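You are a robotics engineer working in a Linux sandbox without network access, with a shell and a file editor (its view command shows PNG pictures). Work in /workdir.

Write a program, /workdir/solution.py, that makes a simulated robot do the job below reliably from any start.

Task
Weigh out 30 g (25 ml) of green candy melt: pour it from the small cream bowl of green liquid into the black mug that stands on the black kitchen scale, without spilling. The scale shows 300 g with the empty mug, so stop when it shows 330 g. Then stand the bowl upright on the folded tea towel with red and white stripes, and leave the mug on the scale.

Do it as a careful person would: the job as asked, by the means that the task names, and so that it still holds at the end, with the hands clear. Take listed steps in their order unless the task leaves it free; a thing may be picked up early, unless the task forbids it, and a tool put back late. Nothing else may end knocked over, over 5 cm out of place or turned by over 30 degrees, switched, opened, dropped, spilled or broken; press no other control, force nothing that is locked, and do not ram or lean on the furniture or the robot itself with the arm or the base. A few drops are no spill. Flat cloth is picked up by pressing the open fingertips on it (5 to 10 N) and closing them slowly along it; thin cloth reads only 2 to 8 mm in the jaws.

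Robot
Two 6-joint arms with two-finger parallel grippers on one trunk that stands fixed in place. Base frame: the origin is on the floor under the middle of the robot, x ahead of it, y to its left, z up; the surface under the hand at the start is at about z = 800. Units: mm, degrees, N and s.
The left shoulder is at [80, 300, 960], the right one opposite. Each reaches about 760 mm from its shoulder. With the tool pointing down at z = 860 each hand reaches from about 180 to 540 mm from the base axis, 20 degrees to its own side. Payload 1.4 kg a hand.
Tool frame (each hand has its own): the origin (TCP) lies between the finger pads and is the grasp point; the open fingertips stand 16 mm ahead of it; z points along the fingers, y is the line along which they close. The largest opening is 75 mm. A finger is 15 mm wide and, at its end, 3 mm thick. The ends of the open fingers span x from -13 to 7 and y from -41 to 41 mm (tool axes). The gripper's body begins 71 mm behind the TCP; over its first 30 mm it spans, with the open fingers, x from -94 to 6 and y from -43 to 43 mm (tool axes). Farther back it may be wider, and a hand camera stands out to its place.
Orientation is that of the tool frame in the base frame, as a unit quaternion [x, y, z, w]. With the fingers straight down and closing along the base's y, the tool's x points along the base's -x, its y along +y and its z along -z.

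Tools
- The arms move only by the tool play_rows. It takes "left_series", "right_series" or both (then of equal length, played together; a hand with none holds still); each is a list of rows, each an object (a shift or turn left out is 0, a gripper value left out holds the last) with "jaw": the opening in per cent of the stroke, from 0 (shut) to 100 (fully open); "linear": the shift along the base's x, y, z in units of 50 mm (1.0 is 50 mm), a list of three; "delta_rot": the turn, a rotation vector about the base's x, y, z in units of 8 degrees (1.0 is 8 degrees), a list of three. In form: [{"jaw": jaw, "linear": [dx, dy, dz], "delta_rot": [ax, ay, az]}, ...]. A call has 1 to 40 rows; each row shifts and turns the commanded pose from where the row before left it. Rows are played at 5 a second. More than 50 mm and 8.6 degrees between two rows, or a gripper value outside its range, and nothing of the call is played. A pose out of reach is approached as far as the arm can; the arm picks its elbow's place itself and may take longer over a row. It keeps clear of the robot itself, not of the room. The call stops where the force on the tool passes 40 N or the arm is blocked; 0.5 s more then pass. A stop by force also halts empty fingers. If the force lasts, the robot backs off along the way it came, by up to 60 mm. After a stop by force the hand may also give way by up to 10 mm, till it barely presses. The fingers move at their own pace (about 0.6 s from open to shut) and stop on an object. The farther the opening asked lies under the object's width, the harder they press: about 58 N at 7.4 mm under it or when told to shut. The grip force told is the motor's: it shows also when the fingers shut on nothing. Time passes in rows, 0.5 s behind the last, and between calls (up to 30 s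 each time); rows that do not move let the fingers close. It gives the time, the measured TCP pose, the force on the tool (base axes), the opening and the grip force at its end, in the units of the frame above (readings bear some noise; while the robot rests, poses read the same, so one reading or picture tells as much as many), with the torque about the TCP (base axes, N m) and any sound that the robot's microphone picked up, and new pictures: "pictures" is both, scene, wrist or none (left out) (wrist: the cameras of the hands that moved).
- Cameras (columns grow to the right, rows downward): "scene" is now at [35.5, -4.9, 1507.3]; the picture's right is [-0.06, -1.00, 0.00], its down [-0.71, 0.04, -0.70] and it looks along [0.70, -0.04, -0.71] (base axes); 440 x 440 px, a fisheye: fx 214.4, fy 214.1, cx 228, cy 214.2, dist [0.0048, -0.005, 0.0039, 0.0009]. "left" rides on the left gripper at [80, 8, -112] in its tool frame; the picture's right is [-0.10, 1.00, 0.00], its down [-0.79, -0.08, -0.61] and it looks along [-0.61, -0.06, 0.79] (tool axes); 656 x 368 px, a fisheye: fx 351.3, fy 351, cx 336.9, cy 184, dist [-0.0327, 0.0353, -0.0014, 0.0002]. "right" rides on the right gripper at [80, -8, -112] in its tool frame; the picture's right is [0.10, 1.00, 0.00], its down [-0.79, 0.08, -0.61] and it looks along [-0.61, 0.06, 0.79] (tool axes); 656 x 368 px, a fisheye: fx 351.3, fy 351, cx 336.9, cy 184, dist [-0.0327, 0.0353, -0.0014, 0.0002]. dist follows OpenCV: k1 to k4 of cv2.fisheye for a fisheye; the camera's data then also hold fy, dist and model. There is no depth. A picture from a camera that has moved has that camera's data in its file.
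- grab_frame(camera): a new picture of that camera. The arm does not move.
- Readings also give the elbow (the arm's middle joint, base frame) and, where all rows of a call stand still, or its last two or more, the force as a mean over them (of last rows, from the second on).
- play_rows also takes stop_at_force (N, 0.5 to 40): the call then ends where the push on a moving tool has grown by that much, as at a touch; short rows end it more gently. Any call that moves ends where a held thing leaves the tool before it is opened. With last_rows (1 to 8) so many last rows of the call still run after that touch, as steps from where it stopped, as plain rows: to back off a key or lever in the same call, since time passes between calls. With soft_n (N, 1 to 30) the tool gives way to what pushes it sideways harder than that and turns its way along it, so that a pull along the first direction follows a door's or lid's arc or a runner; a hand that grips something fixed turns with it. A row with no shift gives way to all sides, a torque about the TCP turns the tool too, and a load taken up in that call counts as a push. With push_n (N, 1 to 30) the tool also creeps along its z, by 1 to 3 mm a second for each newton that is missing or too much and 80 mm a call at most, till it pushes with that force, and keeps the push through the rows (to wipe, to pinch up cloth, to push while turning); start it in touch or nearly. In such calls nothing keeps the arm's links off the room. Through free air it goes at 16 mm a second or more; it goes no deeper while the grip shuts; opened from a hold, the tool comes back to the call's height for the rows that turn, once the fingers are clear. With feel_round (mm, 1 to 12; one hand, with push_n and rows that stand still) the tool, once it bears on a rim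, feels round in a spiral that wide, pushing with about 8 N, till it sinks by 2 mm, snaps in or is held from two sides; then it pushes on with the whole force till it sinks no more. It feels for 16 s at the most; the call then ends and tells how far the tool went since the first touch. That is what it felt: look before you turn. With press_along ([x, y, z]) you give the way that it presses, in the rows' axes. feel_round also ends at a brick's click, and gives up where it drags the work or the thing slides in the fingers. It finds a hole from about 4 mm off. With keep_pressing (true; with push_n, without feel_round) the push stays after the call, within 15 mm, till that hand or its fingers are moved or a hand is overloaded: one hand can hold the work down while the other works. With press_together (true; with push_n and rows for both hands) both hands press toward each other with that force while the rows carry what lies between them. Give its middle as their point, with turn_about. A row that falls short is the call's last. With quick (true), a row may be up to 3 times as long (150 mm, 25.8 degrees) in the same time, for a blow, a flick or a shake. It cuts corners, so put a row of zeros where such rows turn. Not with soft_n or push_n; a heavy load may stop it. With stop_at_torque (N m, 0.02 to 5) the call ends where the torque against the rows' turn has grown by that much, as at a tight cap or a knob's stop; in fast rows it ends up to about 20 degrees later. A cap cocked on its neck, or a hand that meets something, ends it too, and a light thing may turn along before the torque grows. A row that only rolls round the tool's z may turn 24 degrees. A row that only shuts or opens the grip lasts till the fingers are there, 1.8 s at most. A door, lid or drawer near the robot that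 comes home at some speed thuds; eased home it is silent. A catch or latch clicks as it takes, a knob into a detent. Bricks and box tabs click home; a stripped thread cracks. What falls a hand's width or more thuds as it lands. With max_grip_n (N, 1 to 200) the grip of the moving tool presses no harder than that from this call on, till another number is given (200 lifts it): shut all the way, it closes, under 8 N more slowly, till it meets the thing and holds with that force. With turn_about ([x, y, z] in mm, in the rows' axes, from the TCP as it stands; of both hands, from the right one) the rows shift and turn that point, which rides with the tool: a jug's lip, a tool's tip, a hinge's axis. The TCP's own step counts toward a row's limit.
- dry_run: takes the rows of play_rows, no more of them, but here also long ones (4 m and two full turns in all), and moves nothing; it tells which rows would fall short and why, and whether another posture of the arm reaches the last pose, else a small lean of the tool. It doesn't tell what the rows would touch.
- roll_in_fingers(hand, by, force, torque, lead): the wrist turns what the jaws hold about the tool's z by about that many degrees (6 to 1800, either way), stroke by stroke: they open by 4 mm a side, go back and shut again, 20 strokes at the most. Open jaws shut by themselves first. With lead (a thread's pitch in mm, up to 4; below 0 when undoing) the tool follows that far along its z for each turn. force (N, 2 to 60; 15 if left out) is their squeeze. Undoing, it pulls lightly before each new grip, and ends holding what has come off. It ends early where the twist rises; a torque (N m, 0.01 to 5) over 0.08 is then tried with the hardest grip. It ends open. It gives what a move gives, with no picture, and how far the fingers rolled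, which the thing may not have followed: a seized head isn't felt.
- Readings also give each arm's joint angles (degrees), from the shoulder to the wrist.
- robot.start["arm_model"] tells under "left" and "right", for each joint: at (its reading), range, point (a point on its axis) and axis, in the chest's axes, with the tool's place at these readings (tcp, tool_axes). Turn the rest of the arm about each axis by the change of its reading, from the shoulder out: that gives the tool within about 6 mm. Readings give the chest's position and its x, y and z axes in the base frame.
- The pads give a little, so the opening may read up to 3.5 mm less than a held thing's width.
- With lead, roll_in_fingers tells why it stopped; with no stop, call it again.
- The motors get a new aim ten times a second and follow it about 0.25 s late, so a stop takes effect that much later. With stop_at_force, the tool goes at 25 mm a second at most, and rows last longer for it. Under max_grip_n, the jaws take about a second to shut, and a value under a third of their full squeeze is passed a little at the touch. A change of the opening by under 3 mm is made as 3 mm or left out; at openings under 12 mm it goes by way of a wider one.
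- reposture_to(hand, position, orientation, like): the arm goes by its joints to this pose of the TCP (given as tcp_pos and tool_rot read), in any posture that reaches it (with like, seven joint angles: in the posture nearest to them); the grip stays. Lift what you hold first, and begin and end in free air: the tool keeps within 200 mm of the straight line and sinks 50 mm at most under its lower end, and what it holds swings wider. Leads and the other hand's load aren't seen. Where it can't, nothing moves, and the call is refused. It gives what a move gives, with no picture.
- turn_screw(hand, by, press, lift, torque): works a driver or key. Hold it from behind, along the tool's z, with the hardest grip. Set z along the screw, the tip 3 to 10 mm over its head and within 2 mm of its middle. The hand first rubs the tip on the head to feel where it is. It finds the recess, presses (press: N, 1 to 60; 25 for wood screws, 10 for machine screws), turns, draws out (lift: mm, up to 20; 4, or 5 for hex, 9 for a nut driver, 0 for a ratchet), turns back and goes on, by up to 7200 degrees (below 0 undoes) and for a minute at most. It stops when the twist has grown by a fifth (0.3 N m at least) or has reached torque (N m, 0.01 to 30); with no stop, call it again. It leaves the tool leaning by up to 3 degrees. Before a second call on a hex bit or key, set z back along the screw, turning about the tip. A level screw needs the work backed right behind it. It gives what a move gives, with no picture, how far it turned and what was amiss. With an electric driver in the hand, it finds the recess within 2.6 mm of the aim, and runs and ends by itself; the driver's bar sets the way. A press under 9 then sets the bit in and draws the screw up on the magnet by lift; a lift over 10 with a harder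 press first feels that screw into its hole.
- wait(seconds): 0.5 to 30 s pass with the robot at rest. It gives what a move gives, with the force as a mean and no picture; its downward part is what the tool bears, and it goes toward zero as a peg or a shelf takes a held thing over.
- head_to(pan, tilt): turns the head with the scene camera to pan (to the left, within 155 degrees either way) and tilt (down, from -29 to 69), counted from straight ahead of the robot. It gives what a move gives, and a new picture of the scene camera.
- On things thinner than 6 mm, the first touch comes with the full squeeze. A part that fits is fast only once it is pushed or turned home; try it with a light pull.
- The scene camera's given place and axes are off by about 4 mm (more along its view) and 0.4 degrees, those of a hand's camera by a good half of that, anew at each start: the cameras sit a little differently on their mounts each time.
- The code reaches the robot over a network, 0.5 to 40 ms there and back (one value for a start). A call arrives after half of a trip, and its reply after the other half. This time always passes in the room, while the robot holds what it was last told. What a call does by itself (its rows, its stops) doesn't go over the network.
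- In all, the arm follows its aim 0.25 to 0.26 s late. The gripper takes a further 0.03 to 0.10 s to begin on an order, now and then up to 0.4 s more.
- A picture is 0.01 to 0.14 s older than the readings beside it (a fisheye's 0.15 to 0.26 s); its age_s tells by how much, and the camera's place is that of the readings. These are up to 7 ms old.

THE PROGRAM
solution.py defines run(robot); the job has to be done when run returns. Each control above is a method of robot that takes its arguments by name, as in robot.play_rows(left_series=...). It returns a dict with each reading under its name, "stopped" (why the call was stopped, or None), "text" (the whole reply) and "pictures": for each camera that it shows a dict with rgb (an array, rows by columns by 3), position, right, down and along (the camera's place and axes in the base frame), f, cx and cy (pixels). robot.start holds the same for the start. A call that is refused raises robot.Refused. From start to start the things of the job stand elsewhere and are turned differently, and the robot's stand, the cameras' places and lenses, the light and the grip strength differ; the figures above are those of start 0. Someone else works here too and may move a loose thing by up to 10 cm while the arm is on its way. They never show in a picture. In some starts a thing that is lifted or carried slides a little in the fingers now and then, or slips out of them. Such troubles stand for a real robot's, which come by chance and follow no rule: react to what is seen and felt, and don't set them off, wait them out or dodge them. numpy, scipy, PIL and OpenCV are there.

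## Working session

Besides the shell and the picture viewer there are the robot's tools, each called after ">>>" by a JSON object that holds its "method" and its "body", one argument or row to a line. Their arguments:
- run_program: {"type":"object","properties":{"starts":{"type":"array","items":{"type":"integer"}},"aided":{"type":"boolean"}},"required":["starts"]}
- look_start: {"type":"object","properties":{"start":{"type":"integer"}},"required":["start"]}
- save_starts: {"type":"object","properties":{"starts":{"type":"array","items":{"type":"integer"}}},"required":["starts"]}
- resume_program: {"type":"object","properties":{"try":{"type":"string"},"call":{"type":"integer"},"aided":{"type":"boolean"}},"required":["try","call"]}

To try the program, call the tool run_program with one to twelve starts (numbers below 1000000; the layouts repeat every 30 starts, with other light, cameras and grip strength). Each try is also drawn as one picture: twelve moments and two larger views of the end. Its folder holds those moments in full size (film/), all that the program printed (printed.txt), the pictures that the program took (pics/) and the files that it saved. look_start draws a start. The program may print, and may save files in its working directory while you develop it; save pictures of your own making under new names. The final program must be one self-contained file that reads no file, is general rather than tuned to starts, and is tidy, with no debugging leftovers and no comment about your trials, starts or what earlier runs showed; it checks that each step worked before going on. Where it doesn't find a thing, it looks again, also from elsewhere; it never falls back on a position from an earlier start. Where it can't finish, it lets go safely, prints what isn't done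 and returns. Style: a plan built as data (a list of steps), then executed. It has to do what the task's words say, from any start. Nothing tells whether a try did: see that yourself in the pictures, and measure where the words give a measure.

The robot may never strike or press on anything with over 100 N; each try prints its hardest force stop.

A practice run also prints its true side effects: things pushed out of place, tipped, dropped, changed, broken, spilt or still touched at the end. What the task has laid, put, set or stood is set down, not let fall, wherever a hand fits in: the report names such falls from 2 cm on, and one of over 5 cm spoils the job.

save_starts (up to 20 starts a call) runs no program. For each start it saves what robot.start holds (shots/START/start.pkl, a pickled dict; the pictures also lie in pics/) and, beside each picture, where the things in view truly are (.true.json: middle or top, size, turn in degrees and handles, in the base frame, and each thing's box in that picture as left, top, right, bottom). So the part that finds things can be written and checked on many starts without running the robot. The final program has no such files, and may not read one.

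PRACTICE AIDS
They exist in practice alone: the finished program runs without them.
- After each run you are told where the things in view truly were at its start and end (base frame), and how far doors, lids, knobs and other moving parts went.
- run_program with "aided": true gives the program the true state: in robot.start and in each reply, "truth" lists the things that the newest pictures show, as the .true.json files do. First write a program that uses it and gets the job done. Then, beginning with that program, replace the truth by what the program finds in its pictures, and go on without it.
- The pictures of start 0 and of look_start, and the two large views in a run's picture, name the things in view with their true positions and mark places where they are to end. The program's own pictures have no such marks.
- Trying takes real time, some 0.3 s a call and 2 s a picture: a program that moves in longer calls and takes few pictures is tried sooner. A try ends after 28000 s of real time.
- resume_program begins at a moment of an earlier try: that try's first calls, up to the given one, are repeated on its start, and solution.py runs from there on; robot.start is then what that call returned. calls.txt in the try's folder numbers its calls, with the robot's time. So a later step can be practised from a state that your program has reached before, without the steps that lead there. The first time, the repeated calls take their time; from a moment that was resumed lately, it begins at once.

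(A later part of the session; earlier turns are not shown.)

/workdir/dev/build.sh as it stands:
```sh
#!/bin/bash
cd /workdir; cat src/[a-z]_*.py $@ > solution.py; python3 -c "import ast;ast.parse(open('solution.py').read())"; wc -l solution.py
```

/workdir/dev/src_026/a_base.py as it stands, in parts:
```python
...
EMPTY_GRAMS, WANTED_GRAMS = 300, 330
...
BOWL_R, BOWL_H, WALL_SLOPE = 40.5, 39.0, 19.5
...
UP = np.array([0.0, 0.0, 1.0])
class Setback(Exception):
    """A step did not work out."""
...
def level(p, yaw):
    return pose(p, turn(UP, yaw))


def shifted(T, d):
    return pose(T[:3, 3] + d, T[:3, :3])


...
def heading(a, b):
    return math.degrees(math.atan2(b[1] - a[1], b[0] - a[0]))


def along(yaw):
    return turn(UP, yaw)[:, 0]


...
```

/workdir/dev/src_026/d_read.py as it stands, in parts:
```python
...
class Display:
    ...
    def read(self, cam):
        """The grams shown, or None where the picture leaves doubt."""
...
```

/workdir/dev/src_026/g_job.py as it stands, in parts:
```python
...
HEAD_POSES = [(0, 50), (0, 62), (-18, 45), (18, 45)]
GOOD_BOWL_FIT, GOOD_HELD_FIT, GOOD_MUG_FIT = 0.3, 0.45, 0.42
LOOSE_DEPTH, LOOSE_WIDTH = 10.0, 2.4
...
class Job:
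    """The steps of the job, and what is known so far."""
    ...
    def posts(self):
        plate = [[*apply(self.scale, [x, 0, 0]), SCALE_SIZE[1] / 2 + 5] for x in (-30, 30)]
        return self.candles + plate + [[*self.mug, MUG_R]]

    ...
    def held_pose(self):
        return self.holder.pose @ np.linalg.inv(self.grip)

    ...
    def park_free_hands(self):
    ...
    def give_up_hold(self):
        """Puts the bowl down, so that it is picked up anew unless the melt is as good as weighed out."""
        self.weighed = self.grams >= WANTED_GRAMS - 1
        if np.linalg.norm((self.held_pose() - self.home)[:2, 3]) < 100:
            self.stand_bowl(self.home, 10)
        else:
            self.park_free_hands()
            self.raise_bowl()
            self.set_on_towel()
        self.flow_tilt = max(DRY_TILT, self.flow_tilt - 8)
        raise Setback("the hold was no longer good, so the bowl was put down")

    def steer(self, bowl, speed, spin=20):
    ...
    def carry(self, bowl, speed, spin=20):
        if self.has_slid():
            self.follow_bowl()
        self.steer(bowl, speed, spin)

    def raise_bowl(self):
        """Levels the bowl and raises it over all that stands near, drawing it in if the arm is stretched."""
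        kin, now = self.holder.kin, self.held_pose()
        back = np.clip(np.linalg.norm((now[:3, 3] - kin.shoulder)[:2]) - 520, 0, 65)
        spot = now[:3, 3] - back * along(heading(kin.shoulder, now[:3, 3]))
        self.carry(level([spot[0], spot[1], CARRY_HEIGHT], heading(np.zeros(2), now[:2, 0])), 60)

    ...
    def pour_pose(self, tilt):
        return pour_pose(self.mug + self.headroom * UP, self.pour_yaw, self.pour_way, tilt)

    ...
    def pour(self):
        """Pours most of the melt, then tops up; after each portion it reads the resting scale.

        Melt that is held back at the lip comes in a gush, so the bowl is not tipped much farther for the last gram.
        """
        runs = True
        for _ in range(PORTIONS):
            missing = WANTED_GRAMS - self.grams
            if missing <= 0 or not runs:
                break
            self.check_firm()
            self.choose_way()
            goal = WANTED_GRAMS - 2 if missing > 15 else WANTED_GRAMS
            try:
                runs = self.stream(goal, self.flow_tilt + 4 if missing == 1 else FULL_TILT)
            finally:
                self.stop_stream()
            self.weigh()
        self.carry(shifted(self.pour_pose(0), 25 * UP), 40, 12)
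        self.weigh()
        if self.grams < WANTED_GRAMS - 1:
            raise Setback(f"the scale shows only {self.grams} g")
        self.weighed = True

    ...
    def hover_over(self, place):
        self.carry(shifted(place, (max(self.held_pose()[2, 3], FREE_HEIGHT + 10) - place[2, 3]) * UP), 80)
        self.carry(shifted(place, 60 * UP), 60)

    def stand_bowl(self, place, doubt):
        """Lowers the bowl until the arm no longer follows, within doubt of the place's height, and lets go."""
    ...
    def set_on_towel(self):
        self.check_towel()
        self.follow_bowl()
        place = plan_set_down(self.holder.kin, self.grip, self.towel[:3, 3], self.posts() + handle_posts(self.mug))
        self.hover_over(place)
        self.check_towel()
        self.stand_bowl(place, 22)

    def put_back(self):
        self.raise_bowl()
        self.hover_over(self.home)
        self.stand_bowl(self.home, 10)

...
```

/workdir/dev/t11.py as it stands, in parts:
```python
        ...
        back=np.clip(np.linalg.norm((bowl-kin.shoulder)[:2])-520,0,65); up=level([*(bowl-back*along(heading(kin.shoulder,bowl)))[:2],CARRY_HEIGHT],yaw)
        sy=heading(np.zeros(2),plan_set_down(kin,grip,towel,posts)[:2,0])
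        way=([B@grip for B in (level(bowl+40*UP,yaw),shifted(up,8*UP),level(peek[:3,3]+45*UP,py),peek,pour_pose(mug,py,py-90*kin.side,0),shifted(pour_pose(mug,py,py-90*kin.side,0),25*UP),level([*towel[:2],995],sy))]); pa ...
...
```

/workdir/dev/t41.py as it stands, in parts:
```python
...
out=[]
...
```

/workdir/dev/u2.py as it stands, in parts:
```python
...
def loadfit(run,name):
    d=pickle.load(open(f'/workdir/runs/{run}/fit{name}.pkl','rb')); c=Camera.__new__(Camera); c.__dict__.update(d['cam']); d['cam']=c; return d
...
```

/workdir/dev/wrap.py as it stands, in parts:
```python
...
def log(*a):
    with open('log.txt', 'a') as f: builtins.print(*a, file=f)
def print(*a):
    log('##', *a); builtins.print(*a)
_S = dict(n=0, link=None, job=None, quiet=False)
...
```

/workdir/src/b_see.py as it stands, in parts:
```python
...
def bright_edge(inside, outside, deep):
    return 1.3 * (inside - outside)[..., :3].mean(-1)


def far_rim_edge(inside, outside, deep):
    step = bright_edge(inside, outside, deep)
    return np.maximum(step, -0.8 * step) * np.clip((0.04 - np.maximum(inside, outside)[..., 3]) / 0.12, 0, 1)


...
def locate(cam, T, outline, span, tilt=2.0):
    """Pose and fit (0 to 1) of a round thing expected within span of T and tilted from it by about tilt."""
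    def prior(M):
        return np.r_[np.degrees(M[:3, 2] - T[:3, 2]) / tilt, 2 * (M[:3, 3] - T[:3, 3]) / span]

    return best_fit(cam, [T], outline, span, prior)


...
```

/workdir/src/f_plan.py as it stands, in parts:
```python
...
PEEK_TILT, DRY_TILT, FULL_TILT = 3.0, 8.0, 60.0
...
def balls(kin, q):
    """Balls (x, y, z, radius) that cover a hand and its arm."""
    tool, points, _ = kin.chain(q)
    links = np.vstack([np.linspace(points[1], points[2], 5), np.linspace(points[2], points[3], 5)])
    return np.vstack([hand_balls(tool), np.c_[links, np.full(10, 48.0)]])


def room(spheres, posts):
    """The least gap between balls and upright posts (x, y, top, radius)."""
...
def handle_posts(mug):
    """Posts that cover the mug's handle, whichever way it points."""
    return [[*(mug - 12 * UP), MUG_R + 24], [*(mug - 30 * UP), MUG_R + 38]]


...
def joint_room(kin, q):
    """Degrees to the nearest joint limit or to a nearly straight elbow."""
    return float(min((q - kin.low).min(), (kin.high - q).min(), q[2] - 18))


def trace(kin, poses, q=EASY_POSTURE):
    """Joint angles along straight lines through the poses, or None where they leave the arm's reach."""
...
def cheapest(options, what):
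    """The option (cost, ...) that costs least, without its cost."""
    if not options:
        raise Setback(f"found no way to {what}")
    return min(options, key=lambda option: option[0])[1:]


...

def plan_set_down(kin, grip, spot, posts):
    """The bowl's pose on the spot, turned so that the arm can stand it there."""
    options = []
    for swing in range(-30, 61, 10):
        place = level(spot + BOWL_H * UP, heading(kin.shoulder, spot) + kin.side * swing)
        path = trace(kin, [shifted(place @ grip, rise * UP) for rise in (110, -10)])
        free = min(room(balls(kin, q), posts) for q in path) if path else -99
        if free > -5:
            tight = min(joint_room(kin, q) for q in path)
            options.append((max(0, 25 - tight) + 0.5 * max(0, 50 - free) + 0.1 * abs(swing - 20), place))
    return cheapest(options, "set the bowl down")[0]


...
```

```bash
cd /workdir; cat > dev/t54.py <<'EOF'
exec(open('/workdir/dev/u2.py').read())
from multiprocessing import Pool
def mk(cap):
    def k(inside, outside, deep):
        step=bright_edge(inside, outside, deep)
        e=step if cap==0 else np.maximum(step,-0.8*step) if cap==9 else np.maximum(step,cap*np.tanh(-step/cap/2))
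        return e * np.clip((0.04 - np.maximum(inside, outside)[..., 3]) / 0.12, 0, 1)
    return k
caps=[float(a) for a in sys.argv[1:]]
def one(f):
    global far_rim_edge
    run=f.split('/')[-2]; n=f.split('fit')[-1][:-4]; d=loadfit(run,n); cam=d['cam']; out={}
    span=45 if d['span']>30 else 20 if d['span']>13 else 12
    for c in caps:
        far_rim_edge=mk(c); out[c]=locate(cam,d['T'],bowl_outline,span)
    return run,n,span,out,d['s']
fs=sorted(glob.glob('/workdir/runs/02[02457]*/fit*b.pkl'))
with Pool(2) as p: res=p.map(one,fs)
for c in caps:
    for sp in (20,12):
        d=[np.abs((r1[3][c][0]-r0[3][c][0])[:3,3]@r1[3][c][0][:3,:3]) for r0,r1 in zip(res,res[1:]) if r0[0]==r1[0] and r1[2]==sp and r1[4]>0.3]
        s=np.array([r[3][c][1] for r in res if r[2]==sp and r[4]>0.3]); d=np.array(d)
        print(c,sp,len(d),*[np.percentile(d[:,i],[50,90,98]) for i in range(3)],'fit',(np.sort(s)[:4]*100).round(),'%.2f'%s.mean())
    s=np.array([r[3][c][1] for r in res if r[2]==45 and r[4]>0.3]); print(c,45,(np.sort(s)[:6]*100).round())
EOF
time python3 dev/t54.py 0 9 0.12 0.2
```

```text
0.0 20 42 [ 3.2  8.1 11.2] [2.8 4.9 6.6] [1.3 5.  6.1] fit [41. 45. 45. 47.] 0.57
0.0 12 106 [1.3 5.  7.6] [0.8 3.6 5.3] [0.5 2.  5.4] fit [35. 37. 40. 40.] 0.59
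0.0 45 [33. 36. 37. 38. 41. 42.]
9.0 20 42 [ 3.1  9.7 14.6] [2.2 4.7 6.5] [1.3 4.  5.6] fit [50. 50. 52. 54.] 0.60
9.0 12 106 [1.3 3.7 6.4] [0.9 3.2 5.2] [0.4 2.2 3.2] fit [45. 46. 47. 47.] 0.62
9.0 45 [37. 39. 40. 42. 44. 44.]
0.12 20 42 [ 2.9  7.5 12.8] [2.7 4.6 5.7] [1.2 4.3 6.5] fit [46. 49. 49. 50.] 0.59
0.12 12 106 [1.3 5.1 7.3] [0.9 4.  5.7] [0.5 2.  3.4] fit [39. 46. 47. 48.] 0.61
0.12 45 [38. 39. 42. 43. 43. 43.]
0.2 20 42 [ 2.8  8.2 13.5] [2.4 5.  6.7] [1.3 4.4 6.1] fit [48. 48. 51. 51.] 0.59
0.2 12 106 [1.3 4.5 6.4] [0.8 3.4 5.3] [0.5 2.1 3.7] fit [44. 46. 47. 48.] 0.62
0.2 45 [38. 41. 43. 43. 44. 44.]
real	1m23.793s
user	2m34.448s
sys	0m3.785s
```

```bash
cd /workdir; python3 - <<'EOF'
def sub(f,a,b):
    s=open(f).read(); assert s.count(a)==1,(f,a,s.count(a)); open(f,'w').write(s.replace(a,b))
sub('src/b_see.py','''    step = bright_edge(inside, outside, deep)
    return np.maximum(step, -0.8 * step) * np.clip((0.04 - np.maximum(inside, outside)[..., 3]) / 0.12, 0, 1)
''','''    """A rim that is darker than what lies behind it counts for less, since the melt makes such edges too."""
    step = bright_edge(inside, outside, deep)
    not_green = np.clip((0.04 - np.maximum(inside, outside)[..., 3]) / 0.12, 0, 1)
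    return np.maximum(step, 0.2 * np.tanh(-step / 0.4)) * not_green
''')
sub('src/g_job.py','GOOD_MUG_FIT = 0.3, 0.45, 0.42','GOOD_MUG_FIT = 0.32, 0.45, 0.42')
sub('src/f_plan.py','''def plan_set_down(kin, grip, spot, posts):
    """The bowl's pose on the spot, turned so that the arm can stand it there."""
    options = []
    for swing in range(-30, 61, 10):
        place = level(spot + BOWL_H * UP, heading(kin.shoulder, spot) + kin.side * swing)
        path = trace(kin, [shifted(place @ grip, rise * UP) for rise in (110, -10)])
        free = min(room(balls(kin, q), posts) for q in path) if path else -99
        if free > -5:
            tight = min(joint_room(kin, q) for q in path)
            options.append((max(0, 25 - tight) + 0.5 * max(0, 50 - free) + 0.1 * abs(swing - 20), place))
    return cheapest(options, "set the bowl down")[0]
''','''def set_down_places(kin, grip, spot, posts):
    """Poses at which the arm can stand the bowl on the spot, or else a little short of it, as (cost, pose)."""
    options, way = [], heading(kin.shoulder, spot)
    for short in (0, 14, 28):
        for swing in range(-30, 61, 10):
            place = level(spot - short * along(way) + BOWL_H * UP, way + kin.side * swing)
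            path = trace(kin, [shifted(place @ grip, rise * UP) for rise in (110, -10)])
            free = min(room(balls(kin, q), posts) for q in path) if path else -99
            if free > -5:
                tight = min(joint_room(kin, q) for q in path)
                options.append((max(0, 25 - tight) + 0.5 * max(0, 50 - free) + 0.1 * abs(swing - 20), place))
        if options:
            break
    return options
''')
sub('src/g_job.py','''        place = plan_set_down(self.holder.kin, self.grip, self.towel[:3, 3], self.posts() + handle_posts(self.mug))
        self.hover_over(place)
''','''        places = set_down_places(self.holder.kin, self.grip, self.towel[:3, 3], self.posts() + handle_posts(self.mug))
        if not places:
            self.put_back()
            raise Setback("the towel was out of reach with this hold, so the bowl was put back")
        place = cheapest(places, "set the bowl down")[0]
        self.hover_over(place)
''')
sub('src/g_job.py','''        self.weighed = self.grams >= WANTED_GRAMS - 1
        if np.linalg.norm((self.held_pose() - self.home)[:2, 3]) < 100:
            self.stand_bowl(self.home, 10)
        else:
            self.park_free_hands()
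            self.raise_bowl()
            self.set_on_towel()
        self.flow_tilt = max(DRY_TILT, self.flow_tilt - 8)
''','''        self.weighed = self.grams >= WANTED_GRAMS - 1
        self.flow_tilt = max(DRY_TILT, self.flow_tilt - 8)
        if np.linalg.norm((self.held_pose() - self.home)[:2, 3]) < 100:
            self.stand_bowl(self.home, 10)
        else:
            self.level_over_mug()
            self.park_free_hands()
            self.raise_bowl()
            self.set_on_towel()
''')
EOF
grep -n "pour_way" src/g_job.py
```

```text
19:        self.grip = self.grip_width = self.home = self.pour_yaw = self.pour_way = None
214:            self.pour_way = None
234:        return pour_pose(self.mug + self.headroom * UP, self.pour_yaw, self.pour_way, tilt)
240:        options = pour_ways(self.holder.kin, self.grip, mug, self.pour_yaw, tilts, self.pour_way)
244:        if way != self.pour_way:
245:            self.pour_way, self.flow_tilt = way, max(DRY_TILT, self.flow_tilt - 4)
```

```bash
cd /workdir; python3 - <<'EOF'
def sub(f,a,b):
    s=open(f).read(); assert s.count(a)==1,(f,a,s.count(a)); open(f,'w').write(s.replace(a,b))
sub('src/g_job.py','''            self.level_over_mug()
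''','''            self.level_bowl()
''')
sub('src/g_job.py','''        self.carry(shifted(self.pour_pose(0), 25 * UP), 40, 12)
''','''        self.level_bowl()
''')
sub('src/g_job.py','''    def raise_bowl(self):
''','''    def level_bowl(self):
        """Levels the bowl a little above where it is, so that its last drops fall there."""
        now = self.held_pose()
        self.carry(level(now[:3, 3] + 15 * UP, heading(np.zeros(2), now[:2, 0])), 40, 12)

    def raise_bowl(self):
''')
EOF
cat > dev/fake2.py <<'EOF'

_F = dict(regrip=False, far=False)
_cf = Job.check_firm
def check_firm(self):
    if self.grams > 315 and not _F['regrip']:
        _F['regrip'] = True; print('FAKE regrip'); self.give_up_hold()
    _cf(self)
Job.check_firm = check_firm
_sd = set_down_places
def set_down_places(kin, grip, spot, posts):
    if _S['job'].weighed and not _F['far'] and _S['link'].robot.start['left_tcp_pos'][0] * 10 % 2 < 1:
        _F['far'] = True; print('FAKE far'); return []
    r = _sd(kin, grip, spot, posts); log('places', len(r), r and r[0][1][:3, 3] - spot); return r
EOF
sed -i 's/plan_set_down(kin,grip,towel,posts)/cheapest(set_down_places(kin,grip,towel,posts),"x")[0]/' dev/t11.py; dev/build.sh dev/wrap.py dev/fake2.py
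```

```text
1520 solution.py
```

>>> {"method": "run_program", "body": {
  "starts": [1063,1065,1056,1059]
}}

```text
start 1063: the program ran to its end; ended at 385 s after 321 calls; force stops 0; side effects: none; picture: runs/028_start1063/film.png
truly, at the start (base frame, mm): small bowl middle [691.0, 8.0, 820.0], turned 11.0 degrees; mug middle [503.0, -118.0, 865.0], turned -90.0 degrees; folded tea towel middle [435.0, 210.0, 808.0], turned -20.0 degrees; kitchen scale tare button middle [399.0, -155.0, 819.0], slid to -0.0 (shut 0.0, open 2.0); food brush middle [415.0, 450.0, 803.0], turned -90.0 degrees; chocolate bomb with eyes middle [526.0, 453.0, 833.0], turned -110.0 degrees; paper case of the bomb with eyes middle [525.0, 450.0, 814.0], turned -90.0 degrees; kitchen scale middle [485.0, -100.0, 809.0], turned -90.0 degrees; round piping nozzle middle [622.0, -344.0, 814.0], turned -4.0 degrees; round-tip piping bag middle [619.0, -438.0, 820.0]; grass piping nozzle middle [701.0, -344.0, 814.0], turned -177.0 degrees; grass-tip piping bag middle [702.0, -438.0, 821.0]; skeleton hand ornament middle [748.0, 268.0, 821.0], turned -90.0 degrees; eye dish middle [805.0, -360.0, 807.0], turned -90.0 degrees; remote off button middle [666.0, 620.0, 815.0], slid to -0.0 (shut 0.0, open 2.0); short flameless candle middle [798.0, -138.0, 875.0], turned -50.0 degrees
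truly, at the end (base frame, mm): small bowl middle [431.0, 220.0, 836.0], turned -2.0 degrees; mug middle [503.0, -118.0, 865.0], turned -90.0 degrees; folded tea towel middle [435.0, 210.0, 808.0], turned -20.0 degrees; food brush middle [415.0, 450.0, 803.0], turned -90.0 degrees; right eye of the bomb middle [524.0, 443.0, 866.0], turned -136.0 degrees; chocolate bomb with eyes middle [526.0, 453.0, 833.0], turned -110.0 degrees; paper case of the bomb with eyes middle [525.0, 450.0, 814.0], turned -90.0 degrees; kitchen scale tare button middle [399.0, -155.0, 819.0], slid to -0.0 (shut 0.0, open 2.0); round-tip piping bag middle [619.0, -438.0, 820.0]; round piping nozzle middle [622.0, -344.0, 814.0], turned -4.0 degrees; kitchen scale middle [485.0, -100.0, 809.0], turned -90.0 degrees; grass-tip piping bag middle [702.0, -438.0, 821.0]; grass piping nozzle middle [701.0, -344.0, 814.0], turned -177.0 degrees
truly, parts that move: kitchen scale tare button slides from 0 (shut) to 2 (open) mm: -0 at the start, -0 to -0 on the way, -0 at the end; remote off button slides from 0 (shut) to 2 (open) mm: -0 at the start, -0 to -0 on the way, -0 at the end
FAKE regrip
Could not pour until the scale shows 330 g: the hold was no longer good, so the bowl was put down.
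Done: the scale shows 331 g and the bowl stands on the towel.

start 1065: the program ran to its end; ended at 371 s after 331 calls; force stops 0; side effects: none; picture: runs/028_start1065/film.png
truly, at the start (base frame, mm): small bowl middle [587.0, -118.0, 820.0], turned -172.0 degrees; mug middle [353.0, -218.0, 865.0], turned -90.0 degrees; folded tea towel middle [311.0, 70.0, 808.0], turned 163.0 degrees; right eye of the bomb middle [374.0, 343.0, 866.0], turned -136.0 degrees; left eye of the bomb middle [372.0, 361.0, 866.0], turned -99.0 degrees; chocolate bomb with eyes middle [376.0, 353.0, 833.0], turned -110.0 degrees; paper case of the bomb with eyes middle [375.0, 350.0, 814.0], turned -90.0 degrees; kitchen scale middle [335.0, -200.0, 809.0], turned -90.0 degrees; food brush middle [265.0, 350.0, 803.0], turned -90.0 degrees; kitchen scale tare button middle [249.0, -255.0, 819.0], slid to -0.0 (shut 0.0, open 2.0); round piping nozzle middle [472.0, -444.0, 814.0], turned -4.0 degrees; grass piping nozzle middle [551.0, -444.0, 814.0], turned -177.0 degrees; skeleton hand ornament middle [598.0, 168.0, 821.0], turned -90.0 degrees; round-tip piping bag middle [469.0, -538.0, 820.0]; short flameless candle middle [648.0, -238.0, 875.0], turned -50.0 degrees; remote off button middle [516.0, 520.0, 815.0], slid to -0.0 (shut 0.0, open 2.0)
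truly, at the end (base frame, mm): small bowl middle [319.0, 59.0, 836.0], turned -178.0 degrees; mug middle [353.0, -218.0, 865.0], turned -90.0 degrees; folded tea towel middle [311.0, 70.0, 808.0], turned 163.0 degrees; chocolate bomb with eyes middle [376.0, 353.0, 833.0], turned -110.0 degrees; paper case of the bomb with eyes middle [375.0, 350.0, 814.0], turned -90.0 degrees; food brush middle [265.0, 350.0, 803.0], turned -90.0 degrees; kitchen scale tare button middle [249.0, -255.0, 819.0], slid to -0.0 (shut 0.0, open 2.0); round piping nozzle middle [472.0, -444.0, 814.0], turned -4.0 degrees; kitchen scale middle [335.0, -200.0, 809.0], turned -90.0 degrees; round-tip piping bag middle [469.0, -538.0, 820.0]; grass piping nozzle middle [551.0, -444.0, 814.0], turned -177.0 degrees; candle remote middle [530.0, 520.0, 807.0], turned -90.0 degrees; remote on button middle [551.0, 520.0, 815.0], slid to -0.0 (shut 0.0, open 2.0); grass-tip piping bag middle [552.0, -538.0, 821.0]; short flameless candle middle [648.0, -238.0, 875.0], turned -50.0 degrees; soiled paper case middle [610.0, 575.0, 814.0], turned -50.0 degrees
truly, parts that move: kitchen scale tare button slides from 0 (shut) to 2 (open) mm: -0 at the start, -0 to -0 on the way, -0 at the end; remote off button slides from 0 (shut) to 2 (open) mm: -0 at the start, -0 to -0 on the way, -0 at the end; remote on button slides from 0 (shut) to 2 (open) mm: -0 at the start, -0 to -0 on the way, -0 at the end; string lights switch slides from -12 (shut) to 0 (open) mm: -0 at the start, -0 to -0 on the way, -0 at the end
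FAKE regrip
Could not pour until the scale shows 330 g: the hold was no longer good, so the bowl was put down.
Done: the scale shows 332 g and the bowl stands on the towel.

start 1056: the program ran to its end; ended at 347 s after 297 calls; force stops 0; side effects: none; picture: runs/028_start1056/film.png
truly, at the start (base frame, mm): small bowl middle [708.0, -76.0, 820.0], turned 106.0 degrees; mug middle [403.0, -268.0, 865.0], turned -90.0 degrees; folded tea towel middle [328.0, -41.0, 808.0], turned -5.0 degrees; left eye of the bomb middle [422.0, 311.0, 866.0], turned -99.0 degrees; right eye of the bomb middle [424.0, 293.0, 866.0], turned -136.0 degrees; chocolate bomb with eyes middle [426.0, 303.0, 833.0], turned -110.0 degrees; kitchen scale tare button middle [299.0, -305.0, 819.0], slid to -0.0 (shut 0.0, open 2.0); paper case of the bomb with eyes middle [425.0, 300.0, 814.0], turned -90.0 degrees; food brush middle [315.0, 300.0, 803.0], turned -90.0 degrees; kitchen scale middle [385.0, -250.0, 809.0], turned -90.0 degrees; remote off button middle [566.0, 470.0, 815.0], slid to -0.0 (shut 0.0, open 2.0); candle remote middle [580.0, 470.0, 807.0], turned -90.0 degrees; remote on button middle [601.0, 470.0, 815.0], slid to -0.0 (shut 0.0, open 2.0); skeleton hand ornament middle [648.0, 118.0, 821.0], turned -90.0 degrees; soiled paper case middle [660.0, 525.0, 814.0], turned -50.0 degrees; sponge middle [545.0, 620.0, 816.0]
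truly, at the end (base frame, mm): small bowl middle [326.0, -41.0, 836.0], turned 135.0 degrees; mug middle [403.0, -268.0, 865.0], turned -90.0 degrees; folded tea towel middle [328.0, -41.0, 808.0], turned -5.0 degrees; kitchen scale tare button middle [299.0, -305.0, 819.0], slid to -0.0 (shut 0.0, open 2.0); food brush middle [315.0, 300.0, 803.0], turned -90.0 degrees; chocolate bomb with eyes middle [426.0, 303.0, 833.0], turned -110.0 degrees; paper case of the bomb with eyes middle [425.0, 300.0, 814.0], turned -90.0 degrees; kitchen scale middle [385.0, -250.0, 809.0], turned -90.0 degrees; round piping nozzle middle [522.0, -494.0, 814.0], turned -4.0 degrees; round-tip piping bag middle [519.0, -588.0, 820.0]; candle remote middle [580.0, 470.0, 807.0], turned -90.0 degrees; grass piping nozzle middle [601.0, -494.0, 814.0], turned -177.0 degrees; grass-tip piping bag middle [602.0, -588.0, 821.0]; soiled paper case middle [660.0, 525.0, 814.0], turned -50.0 degrees; short flameless candle middle [698.0, -288.0, 875.0], turned -50.0 degrees
truly, parts that move: kitchen scale tare button slides from 0 (shut) to 2 (open) mm: -0 at the start, -0 to -0 on the way, -0 at the end; remote off button slides from 0 (shut) to 2 (open) mm: -0 at the start, -0 to -0 on the way, -0 at the end; remote on button slides from 0 (shut) to 2 (open) mm: -0 at the start, -0 to -0 on the way, -0 at the end; right table drawer slides from 0 (shut) to 360 (open) mm: 0 at the start, 0 to 0 on the way, 0 at the end
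FAKE regrip
Could not pour until the scale shows 330 g: the hold was no longer good, so the bowl was put down.
Done: the scale shows 330 g and the bowl stands on the towel.

start 1059: the program ran to its end; ended at 334 s after 275 calls; force stops 0; side effects: none; picture: runs/028_start1059/film.png
truly, at the start (base frame, mm): small bowl middle [653.0, -96.0, 820.0], turned -88.0 degrees; mug middle [353.0, -268.0, 865.0], turned -90.0 degrees; folded tea towel middle [319.0, -26.0, 808.0], turned -122.0 degrees; right eye of the bomb middle [374.0, 293.0, 866.0], turned -136.0 degrees; left eye of the bomb middle [372.0, 311.0, 866.0], turned -99.0 degrees; chocolate bomb with eyes middle [376.0, 303.0, 833.0], turned -110.0 degrees; paper case of the bomb with eyes middle [375.0, 300.0, 814.0], turned -90.0 degrees; short flameless candle middle [648.0, -288.0, 875.0], turned -50.0 degrees; food brush middle [265.0, 300.0, 803.0], turned -90.0 degrees; kitchen scale middle [335.0, -250.0, 809.0], turned -90.0 degrees; round piping nozzle middle [472.0, -494.0, 814.0], turned -4.0 degrees; grass piping nozzle middle [551.0, -494.0, 814.0], turned -177.0 degrees; remote off button middle [516.0, 470.0, 815.0], slid to -0.0 (shut 0.0, open 2.0); candle remote middle [530.0, 470.0, 807.0], turned -90.0 degrees; candy eye middle [631.0, -498.0, 806.0], turned 40.0 degrees; candy eye middle [651.0, -490.0, 806.0], turned -170.0 degrees
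truly, at the end (base frame, mm): small bowl middle [324.0, -18.0, 836.0], turned -74.0 degrees; mug middle [353.0, -268.0, 865.0], turned -90.0 degrees; folded tea towel middle [319.0, -26.0, 808.0], turned -122.0 degrees; right eye of the bomb middle [374.0, 293.0, 866.0], turned -136.0 degrees; kitchen scale tare button middle [249.0, -305.0, 819.0], slid to -0.0 (shut 0.0, open 2.0); chocolate bomb with eyes middle [376.0, 303.0, 833.0], turned -110.0 degrees; paper case of the bomb with eyes middle [375.0, 300.0, 814.0], turned -90.0 degrees; food brush middle [265.0, 300.0, 803.0], turned -90.0 degrees; kitchen scale middle [335.0, -250.0, 809.0], turned -90.0 degrees; round piping nozzle middle [472.0, -494.0, 814.0], turned -4.0 degrees; remote off button middle [516.0, 470.0, 815.0], slid to -0.0 (shut 0.0, open 2.0); candle remote middle [530.0, 470.0, 807.0], turned -90.0 degrees; round-tip piping bag middle [469.0, -588.0, 820.0]; remote on button middle [551.0, 470.0, 815.0], slid to -0.0 (shut 0.0, open 2.0); grass piping nozzle middle [551.0, -494.0, 814.0], turned -177.0 degrees; sponge middle [495.0, 620.0, 816.0]
truly, parts that move: remote off button slides from 0 (shut) to 2 (open) mm: -0 at the start, -0 to -0 on the way, -0 at the end; kitchen scale tare button slides from 0 (shut) to 2 (open) mm: -0 at the start, -0 to -0 on the way, -0 at the end; dial turns from 0 (shut) to 355 (open) degrees: 0 at the start, 0 to 0 on the way, 0 at the end; remote on button slides from 0 (shut) to 2 (open) mm: -0 at the start, -0 to -0 on the way, -0 at the end
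FAKE regrip
Could not pour until the scale shows 330 g: the hold was no longer good, so the bowl was put down.
FAKE far
Could not stand the bowl on the towel: the towel was out of reach with this hold, so the bowl was put back.
Done: the scale shows 332 g and the bowl stands on the towel.
```

```bash
cd /workdir; cat dev/v11.py; cat dev/t40.py | head -30; python3 dev/t40.py 2>&1 | tail -12; python3 dev/v11.py runs/028*
```

```text
exec(open('/workdir/dev/u2.py').read())
ims=[]
for d in sys.argv[1:]:
    f=sorted(glob.glob(f'{d}/pics/*_scene.png'),key=lambda f:int(f.split('/')[-1].split('_')[0]))[-1]; cam=Camera(loadpic(f))
    b,m,t=world(int(d.split('start')[1])); x,y=np.mgrid[0:230,0:440]; mid=(m+t)/2
    P=np.dstack([mid[0]+115-x,mid[1]+235-y*1.1,np.full(x.shape,808)])
    im=cv2.remap(cam.rgb,*np.moveaxis(cam.project(P).astype(np.float32),-1,0),cv2.INTER_CUBIC)
    cv2.putText(im,d[5:],(3,14),0,0.5,(255,255,255),1); ims.append(im)
sheet(ims,3,1,gamma=0.8)
import glob,re,sys
for d in sorted(glob.glob('runs/0*')):
    try: L=open(d+'/log.txt').read().splitlines()
    except: continue
    out=[];rest=None;i=0;cur=None
    for l in L:
        if l.startswith('stream to'):
            cur=dict(start=rest,shown=[],tilts=[]);out.append(cur)
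        elif '->' in l:
            v=l.split()[-1]
            if 'carry' in l and cur is not None:
                m=re.search(r'tilt ([\d.]+)/',l)
                if m: cur['shown'].append(v);cur['tilts'].append(float(m.group(1)))
            else:
                rest=v
                if cur is not None and cur['shown']: cur['end']=v
    s=''
    for c in out:
        if c['shown']:
            s+=' | %s>%s>%s @%.1f'%(c['start'],','.join(c['shown'][-3:]),c.get('end'),c['tilts'][-1])
    if s: print(d[5:],s)
025_start222  | 300>327,327,324>323 @30.2 | 323>323,None,None>323 @17.4 | 323>324,324,330>326 @32.0 | 326>326,330,326>326 @28.0 | 326>326,326,327>326 @29.5 | 326>326,322,326>326 @29.5 | 326>326,324,332>328 @35.0 | 328>328,333>329 @34.0 | 329>329,329,329>329 @32.5
025_start227  | 300>323,323,324>324 @31.2 | 324>325,328,331>327 @32.4 | 327>327,327,332>329 @32.9 | 329>329,329,330>331 @32.4
025_start229  | 300>327,327,328>324 @31.2 | 324>324,322,330>326 @29.2 | 326>326,327,332>328 @30.2 | 328>331>328 @28.7 | 328>328,328,333>331 @33.7
025_start232  | 300>315,317,317>314 @30.4 | 314>320,320,326>323 @33.2 | 323>323,329,331>327 @34.7 | 327>327,324,328>328 @35.2 | 328>328,328,333>329 @35.7 | 329>329,329,325>330 @36.2
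025_start233  | 300>327,327,328>324 @31.3 | 324>325,327,330>326 @33.2 | 326>326,331>328 @32.2 | 328>328,327,333>329 @33.7 | 329>330>330 @32.2
027_start1021  | 300>313,314,315>313 @29.5 | 314>323,324,325>322 @33.4 | 322>330,325,330>328 @35.2 | 328>328,328,333>330 @37.7
027_start1033  | 300>322,322,327>323 @36.0 | 323>323,327,330>326 @36.6 | 326>327,327,331>329 @39.6 | 329>329,329,333>330 @39.6
027_start1035  | 300>322,323,324>320 @31.6 | 321>329,329,330>326 @29.8 | 326>326,326,326>327 @29.8 | 327>327,328,333>329 @31.3
028_start1056  | 300>326,321,326>323 @32.4 | 323>331,331,332>328 @34.1 | 328>329,329,330>330 @33.6
028_start1059  | 300>321,322,326>322 @32.5 | 322>322,322,330>329 @39.3 | 329>334>332 @37.8
028_start1063  | 300>300,300,300>300 @24.5 | 300>327,327,328>325 @33.0 | 325>325,330,331>327 @34.9 | 327>327,327,332>328 @34.9 | 328>329,329,334>331 @36.4
028_start1065  | 300>309,311,312>311 @23.6 | 311>325,325,326>323 @28.4 | 323>323,328,330>328 @33.8 | 328>328,328,334>332 @37.3
```

View /workdir/v/m.png

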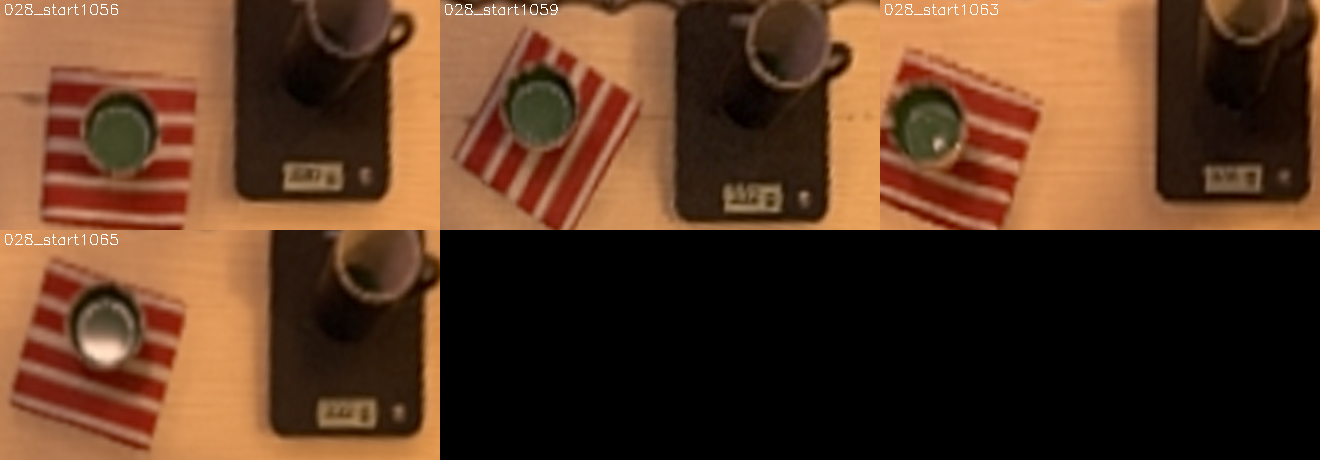

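```bash
cd /workdir; cat > dev/t55.py <<'EOF'
import glob,re,sys
rows=[]
for d in sorted(glob.glob('runs/02[0-9]*')+glob.glob('runs/03*')):
    try: L=open(d+'/log.txt').read().splitlines()
    except: continue
    out=[];rest=None;cur=None
    for l in L:
        if l.startswith('stream to'):
            cur=dict(start=rest,shown=[],tilts=[],real=[],t=[]);out.append(cur)
        elif '->' in l:
            v=l.split()[-1]
            if 'carry' in l and cur is not None:
                m=re.search(r't([\d.]+) carry tilt ([\d.]+)/([\d.]+)',l)
                if m: cur['shown'].append(v);cur['tilts'].append(float(m.group(2)));cur['real'].append(float(m.group(3)));cur['t'].append(float(m.group(1)))
            else:
                rest=v
                if cur is not None and cur['shown']: cur['end']=v
    out=[c for c in out if c['shown']]
    for p,c in zip(out,out[1:]):
        try:
            if int(c['start'])>=326: rows.append((int(c['start']),int(c['end'])-int(c['start']),d[5:],'prev +%d @%.1f'%(int(p['end'])-int(p['start']),p['tilts'][-1]),'d %.1f..%.1f'%(c['tilts'][0]-p['tilts'][-1],c['tilts'][-1]-p['tilts'][-1]),' '.join('%+d'%(int(v)-int(c['start'])) if v!='None' else '?' for v in c['shown'][-14:])))
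        except Exception as e: pass
for r in sorted(rows): print(*r)
EOF
python3 dev/t55.py
```

```text
326 0 020_start61 prev +2 @34.0 d -1.5..-1.0 +0 +4
326 0 025_start222 prev +0 @28.0 d -1.5..1.5 +4 +0 +0 +0 +0 +0 +0 +0 +0 +1
326 0 025_start222 prev +0 @29.5 d -1.5..0.0 +0 +0 -4 +0
326 0 025_start222 prev +3 @32.0 d -5.5..-4.0 +0 +0 +0 +4 +0
326 1 020_start126 prev +1 @35.2 d -1.5..0.5 +0 +0 +0 +0 +4
326 1 020_start144 prev +3 @34.2 d -1.5..0.0 +0 +0 +0 +4
326 1 020_start145 prev +4 @30.0 d -1.5..1.5 +0 +0 +0 +0 +0 +0 +6
326 1 020_start26 prev +3 @32.5 d -1.5..0.0 +0 +0 +0 +5
326 1 022_start152 prev +26 @34.7 d -1.5..0.5 +0 +0 +0 +0 +5
326 1 027_start1035 prev +5 @29.8 d -1.5..0.0 +0 +0 +0 +0
326 2 020_start131 prev +9 @29.9 d -1.5..2.0 +0 +0 +0 +0 +0 +0 +1 +6
326 2 020_start136 prev +4 @33.6 d -1.5..0.5 +0 +0 +0 +0 +3
326 2 024_start213 prev +2 @35.7 d -1.5..0.0 +0 +0 +1 +1 +4
326 2 024_start215 prev +2 @27.6 d -3.0..2.0 +0 +0 +0 +0 +0 +0 +0 +0 +0 +0 +5
326 2 025_start222 prev +0 @29.5 d -3.0..5.5 +0 +0 +0 +0 +0 +0 +0 +0 +0 +0 +0 +0 -2 +6
326 2 025_start229 prev +2 @29.2 d -1.5..1.0 +0 +0 +0 +0 +1 +6
326 2 025_start233 prev +2 @33.2 d -1.5..-1.0 +0 +5
326 3 022_start163 prev +2 @33.6 d -3.0..1.0 +0 +0 +0 +0 +0 +0 +0 +1 +6
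326 3 024_start210 prev +1 @32.0 d -1.5..2.0 +0 +0 +0 +0 +0 +0 +1 +6
326 3 027_start1033 prev +3 @36.6 d -7.0..3.0 +0 +0 +0 +0 +0 +0 +0 +0 +0 +0 +0 +1 +1 +5
326 4 022_start135 prev +2 @28.0 d -1.5..0.5 +1 +1 +1 +2 +7
326 4 022_start170 prev +1 @34.3 d -1.5..1.5 +0 +0 +0 +0 +1 +1 +2 +3 +3 +4
326 4 024_start218 prev +5 @31.5 d -1.5..3.0 +0 +0 +0 +0 +0 +0 +0 +1 +1 +2 +3 +3 +4
327 1 020_start126 prev +1 @35.7 d -3.0..2.0 +0 +0 +0 +0 +0 +0 +0 +0 +0 +0 +2 +5
327 1 020_start141 prev +3 @33.6 d -1.5..0.0 +0 +0 +0 +5
327 1 020_start26 prev +1 @32.5 d -1.5..-0.5 +0 +0 +5
327 1 020_start61 prev +0 @33.0 d -3.0..9.5 +0 +0 +0 +0 +0 +0 +0 +0 +0 +0 +0 +0 +0 +5
327 1 024_start214 prev +4 @32.0 d -1.5..0.5 +0 +0 +0 +0 +4
327 1 024_start220 prev +3 @27.5 d -1.5..-1.0 +0 +2
327 1 025_start232 prev +4 @34.7 d -1.5..0.5 +0 +0 +0 -3 +1
327 1 028_start1063 prev +2 @34.9 d -1.5..0.0 +0 +0 +0 +5
327 2 020_start145 prev +1 @31.5 d -1.5..-0.5 +0 +1 +1 +1 +6
327 2 022_start164 prev +3 @34.1 d -1.5..-0.5 +1 +1 +6
327 2 025_start227 prev +3 @32.4 d -1.5..0.5 +0 +0 +0 +0 +5
327 2 027_start1035 prev +1 @29.8 d -1.5..1.5 +0 +0 +0 +0 +0 +1 +6
327 3 020_start144 prev +1 @34.2 d -3.0..2.5 +0 +0 +0 +0 +0 +0 +0 +0 +0 +0 +1 +2 +2 +3
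327 3 024_start217 prev +3 @31.4 d -1.5..0.5 +0 +0 +0 +0 +1 +6
327 4 020_start129 prev +3 @34.1 d -1.5..2.0 +0 +0 +0 +0 +0 +1 +1 +7
327 4 022_start148 prev +2 @34.8 d -1.5..2.5 +0 +0 +0 +0 +0 +0 +1 +1 +2 +3
327 4 022_start152 prev +1 @35.2 d -1.5..1.5 +0 +0 +0 +0 +0 +1 +2 +2 +3
328 0 020_start61 prev +1 @42.5 d -3.0..-0.5 +0 +0 +0 +0 +0 +4
328 0 025_start229 prev +2 @30.2 d -1.5..-1.5 +3
328 1 020_start126 prev +1 @37.7 d -1.5..0.5 +0 +0 +0 +0 +2
328 1 020_start26 prev +1 @32.0 d -1.5..1.5 +0 +0 +0 +0 +0 +0 +1 +5
328 1 024_start213 prev +2 @35.7 d -1.5..-1.0 +1 +5
328 1 024_start215 prev +2 @29.6 d -1.5..1.0 +0 +0 +0 +0 +0 +1 +5
328 1 025_start222 prev +2 @35.0 d -1.5..-1.0 +0 +5
328 1 025_start232 prev +1 @35.2 d -1.5..0.5 +0 +0 +0 +0 +5
328 1 025_start233 prev +2 @32.2 d -1.5..1.5 +0 +0 +0 +0 +0 +0 -1 +5
328 2 020_start131 prev +2 @31.9 d -1.5..0.5 +0 +0 +0 +0 +5
328 2 020_start138 prev +3 @38.2 d -1.5..1.0 +0 +0 +0 +0 +0 +1 +1 +2
328 2 020_start61 prev +0 @42.0 d -1.5..4.0 +0 +0 +0 +0 +0 +0 +0 +0 +0 +0 +0 +5
328 2 022_start61 prev +6 @32.2 d -1.5..1.0 +0 +0 +0 +0 +0 +1 +5
328 2 024_start214 prev +1 @32.5 d -1.5..1.0 +0 +0 +0 +0 +0 +4
328 2 024_start220 prev +1 @26.5 d -1.5..2.5 +0 +0 +0 +0 +0 +0 +0 +0 +4
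328 2 027_start1021 prev +6 @35.2 d -1.5..2.5 +0 +0 +0 +0 +0 +0 +0 +0 +5
328 2 028_start1056 prev +5 @34.1 d -1.5..-0.5 +0 +0 +1 +1 +1 +2
328 3 020_start136 prev +2 @34.1 d -1.5..5.0 +0 +0 +0 +0 +0 +0 +0 +0 +0 +0 +0 +0 +0 +5
328 3 020_start141 prev +1 @33.6 d -1.5..1.0 +0 +0 +0 +0 +0 +1 +1 +2
328 3 025_start229 prev +0 @28.7 d -1.5..5.0 +0 +0 +0 +0 +0 +0 +0 +0 +0 +0 +0 +0 +0 +5
328 3 028_start1063 prev +1 @34.9 d -1.5..1.5 +0 +0 +0 +0 +0 +0 +1 +1 +6
328 4 028_start1065 prev +5 @33.8 d -3.0..3.5 +0 +0 +0 +0 +0 +0 +0 +0 +0 +0 +0 +0 +0 +6
329 0 022_start163 prev +3 @34.6 d -1.5..-1.0 +0 +4
329 0 024_start213 prev +1 @34.7 d -1.5..2.5 +0 +0 +0 +0 +0 +0 +0 +0 +0
329 0 025_start222 prev +1 @34.0 d -5.5..-1.5 +0 +0 +0 +0 +0 +0 +0 +0 +0
329 1 020_start126 prev +1 @38.2 d -1.5..0.5 +0 +0 +0 +0 +2
329 1 020_start26 prev +1 @33.5 d -1.5..-1.0 +0 +1
329 1 022_start163 prev +0 @33.6 d -1.5..2.0 +0 +0 +0 +0 +0 +0 +0 +1
329 1 024_start215 prev +1 @30.6 d -1.5..2.5 +0 +0 +0 +0 +0 +0 +0 +0 +0
329 1 025_start232 prev +1 @35.7 d -1.5..0.5 +0 +0 +0 +0 -4
329 1 025_start233 prev +1 @33.7 d -1.5..-1.5 +1
329 1 027_start1033 prev +3 @39.6 d -1.5..0.0 +0 +0 +0 +4
329 2 020_start145 prev +2 @31.0 d -1.5..1.5 +0 +0 +0 +0 +0 +0 +5
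329 2 024_start210 prev +3 @34.0 d -1.5..0.5 +0 +0 +0 +0 +1
329 2 025_start227 prev +2 @32.9 d -1.5..-0.5 +0 +0 +1
329 3 028_start1059 prev +7 @39.3 d -1.5..-1.5 +5
329 5 022_start164 prev +2 @33.6 d -1.5..5.0 +0 +0 +0 +0 +0 +0 +0 +0 +0 +0 +0 +0 +0 +7
```

```bash
cd /workdir; dev/build.sh; cp -r src dev/src_029; cp solution.py dev/solution_029.py; python3 -m pyflakes solution.py 2>&1 | head; awk 'length>120' solution.py | wc -l; python3 - <<'EOF'
import ast,re
s=open('/workdir/solution.py').read(); t=ast.parse(s)
names=[n.name for n in ast.walk(t) if isinstance(n,(ast.FunctionDef,ast.ClassDef))]+[x.id for n in t.body if isinstance(n,ast.Assign) for tg in n.targets for x in ast.walk(tg) if isinstance(x,ast.Name)]
print([n for n in names if len(re.findall(r'\b'+n+r'\b',s))<2])
EOF
grep -n "open(\|pickle\|truth\|print(" solution.py
```

```text
1441 solution.py
python3.13: No module named pyflakes
18
[]
1379:            print(f"Not as asked: the scale shows {self.grams} g, more than {WANTED_GRAMS} g.")
1381:            print(f"Done: the scale shows {self.grams} g and the bowl stands on the towel.")
1390:                print(f"While letting go: {setback}.")
1426:            print(f"Could not {step.goal}: {setback}.")
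1439:    print(f"Not done: {failed.goal}.")
1441:        print(f"The {WANTED_GRAMS - EMPTY_GRAMS} g are not weighed out; the scale last showed {job.grams} g.")
```

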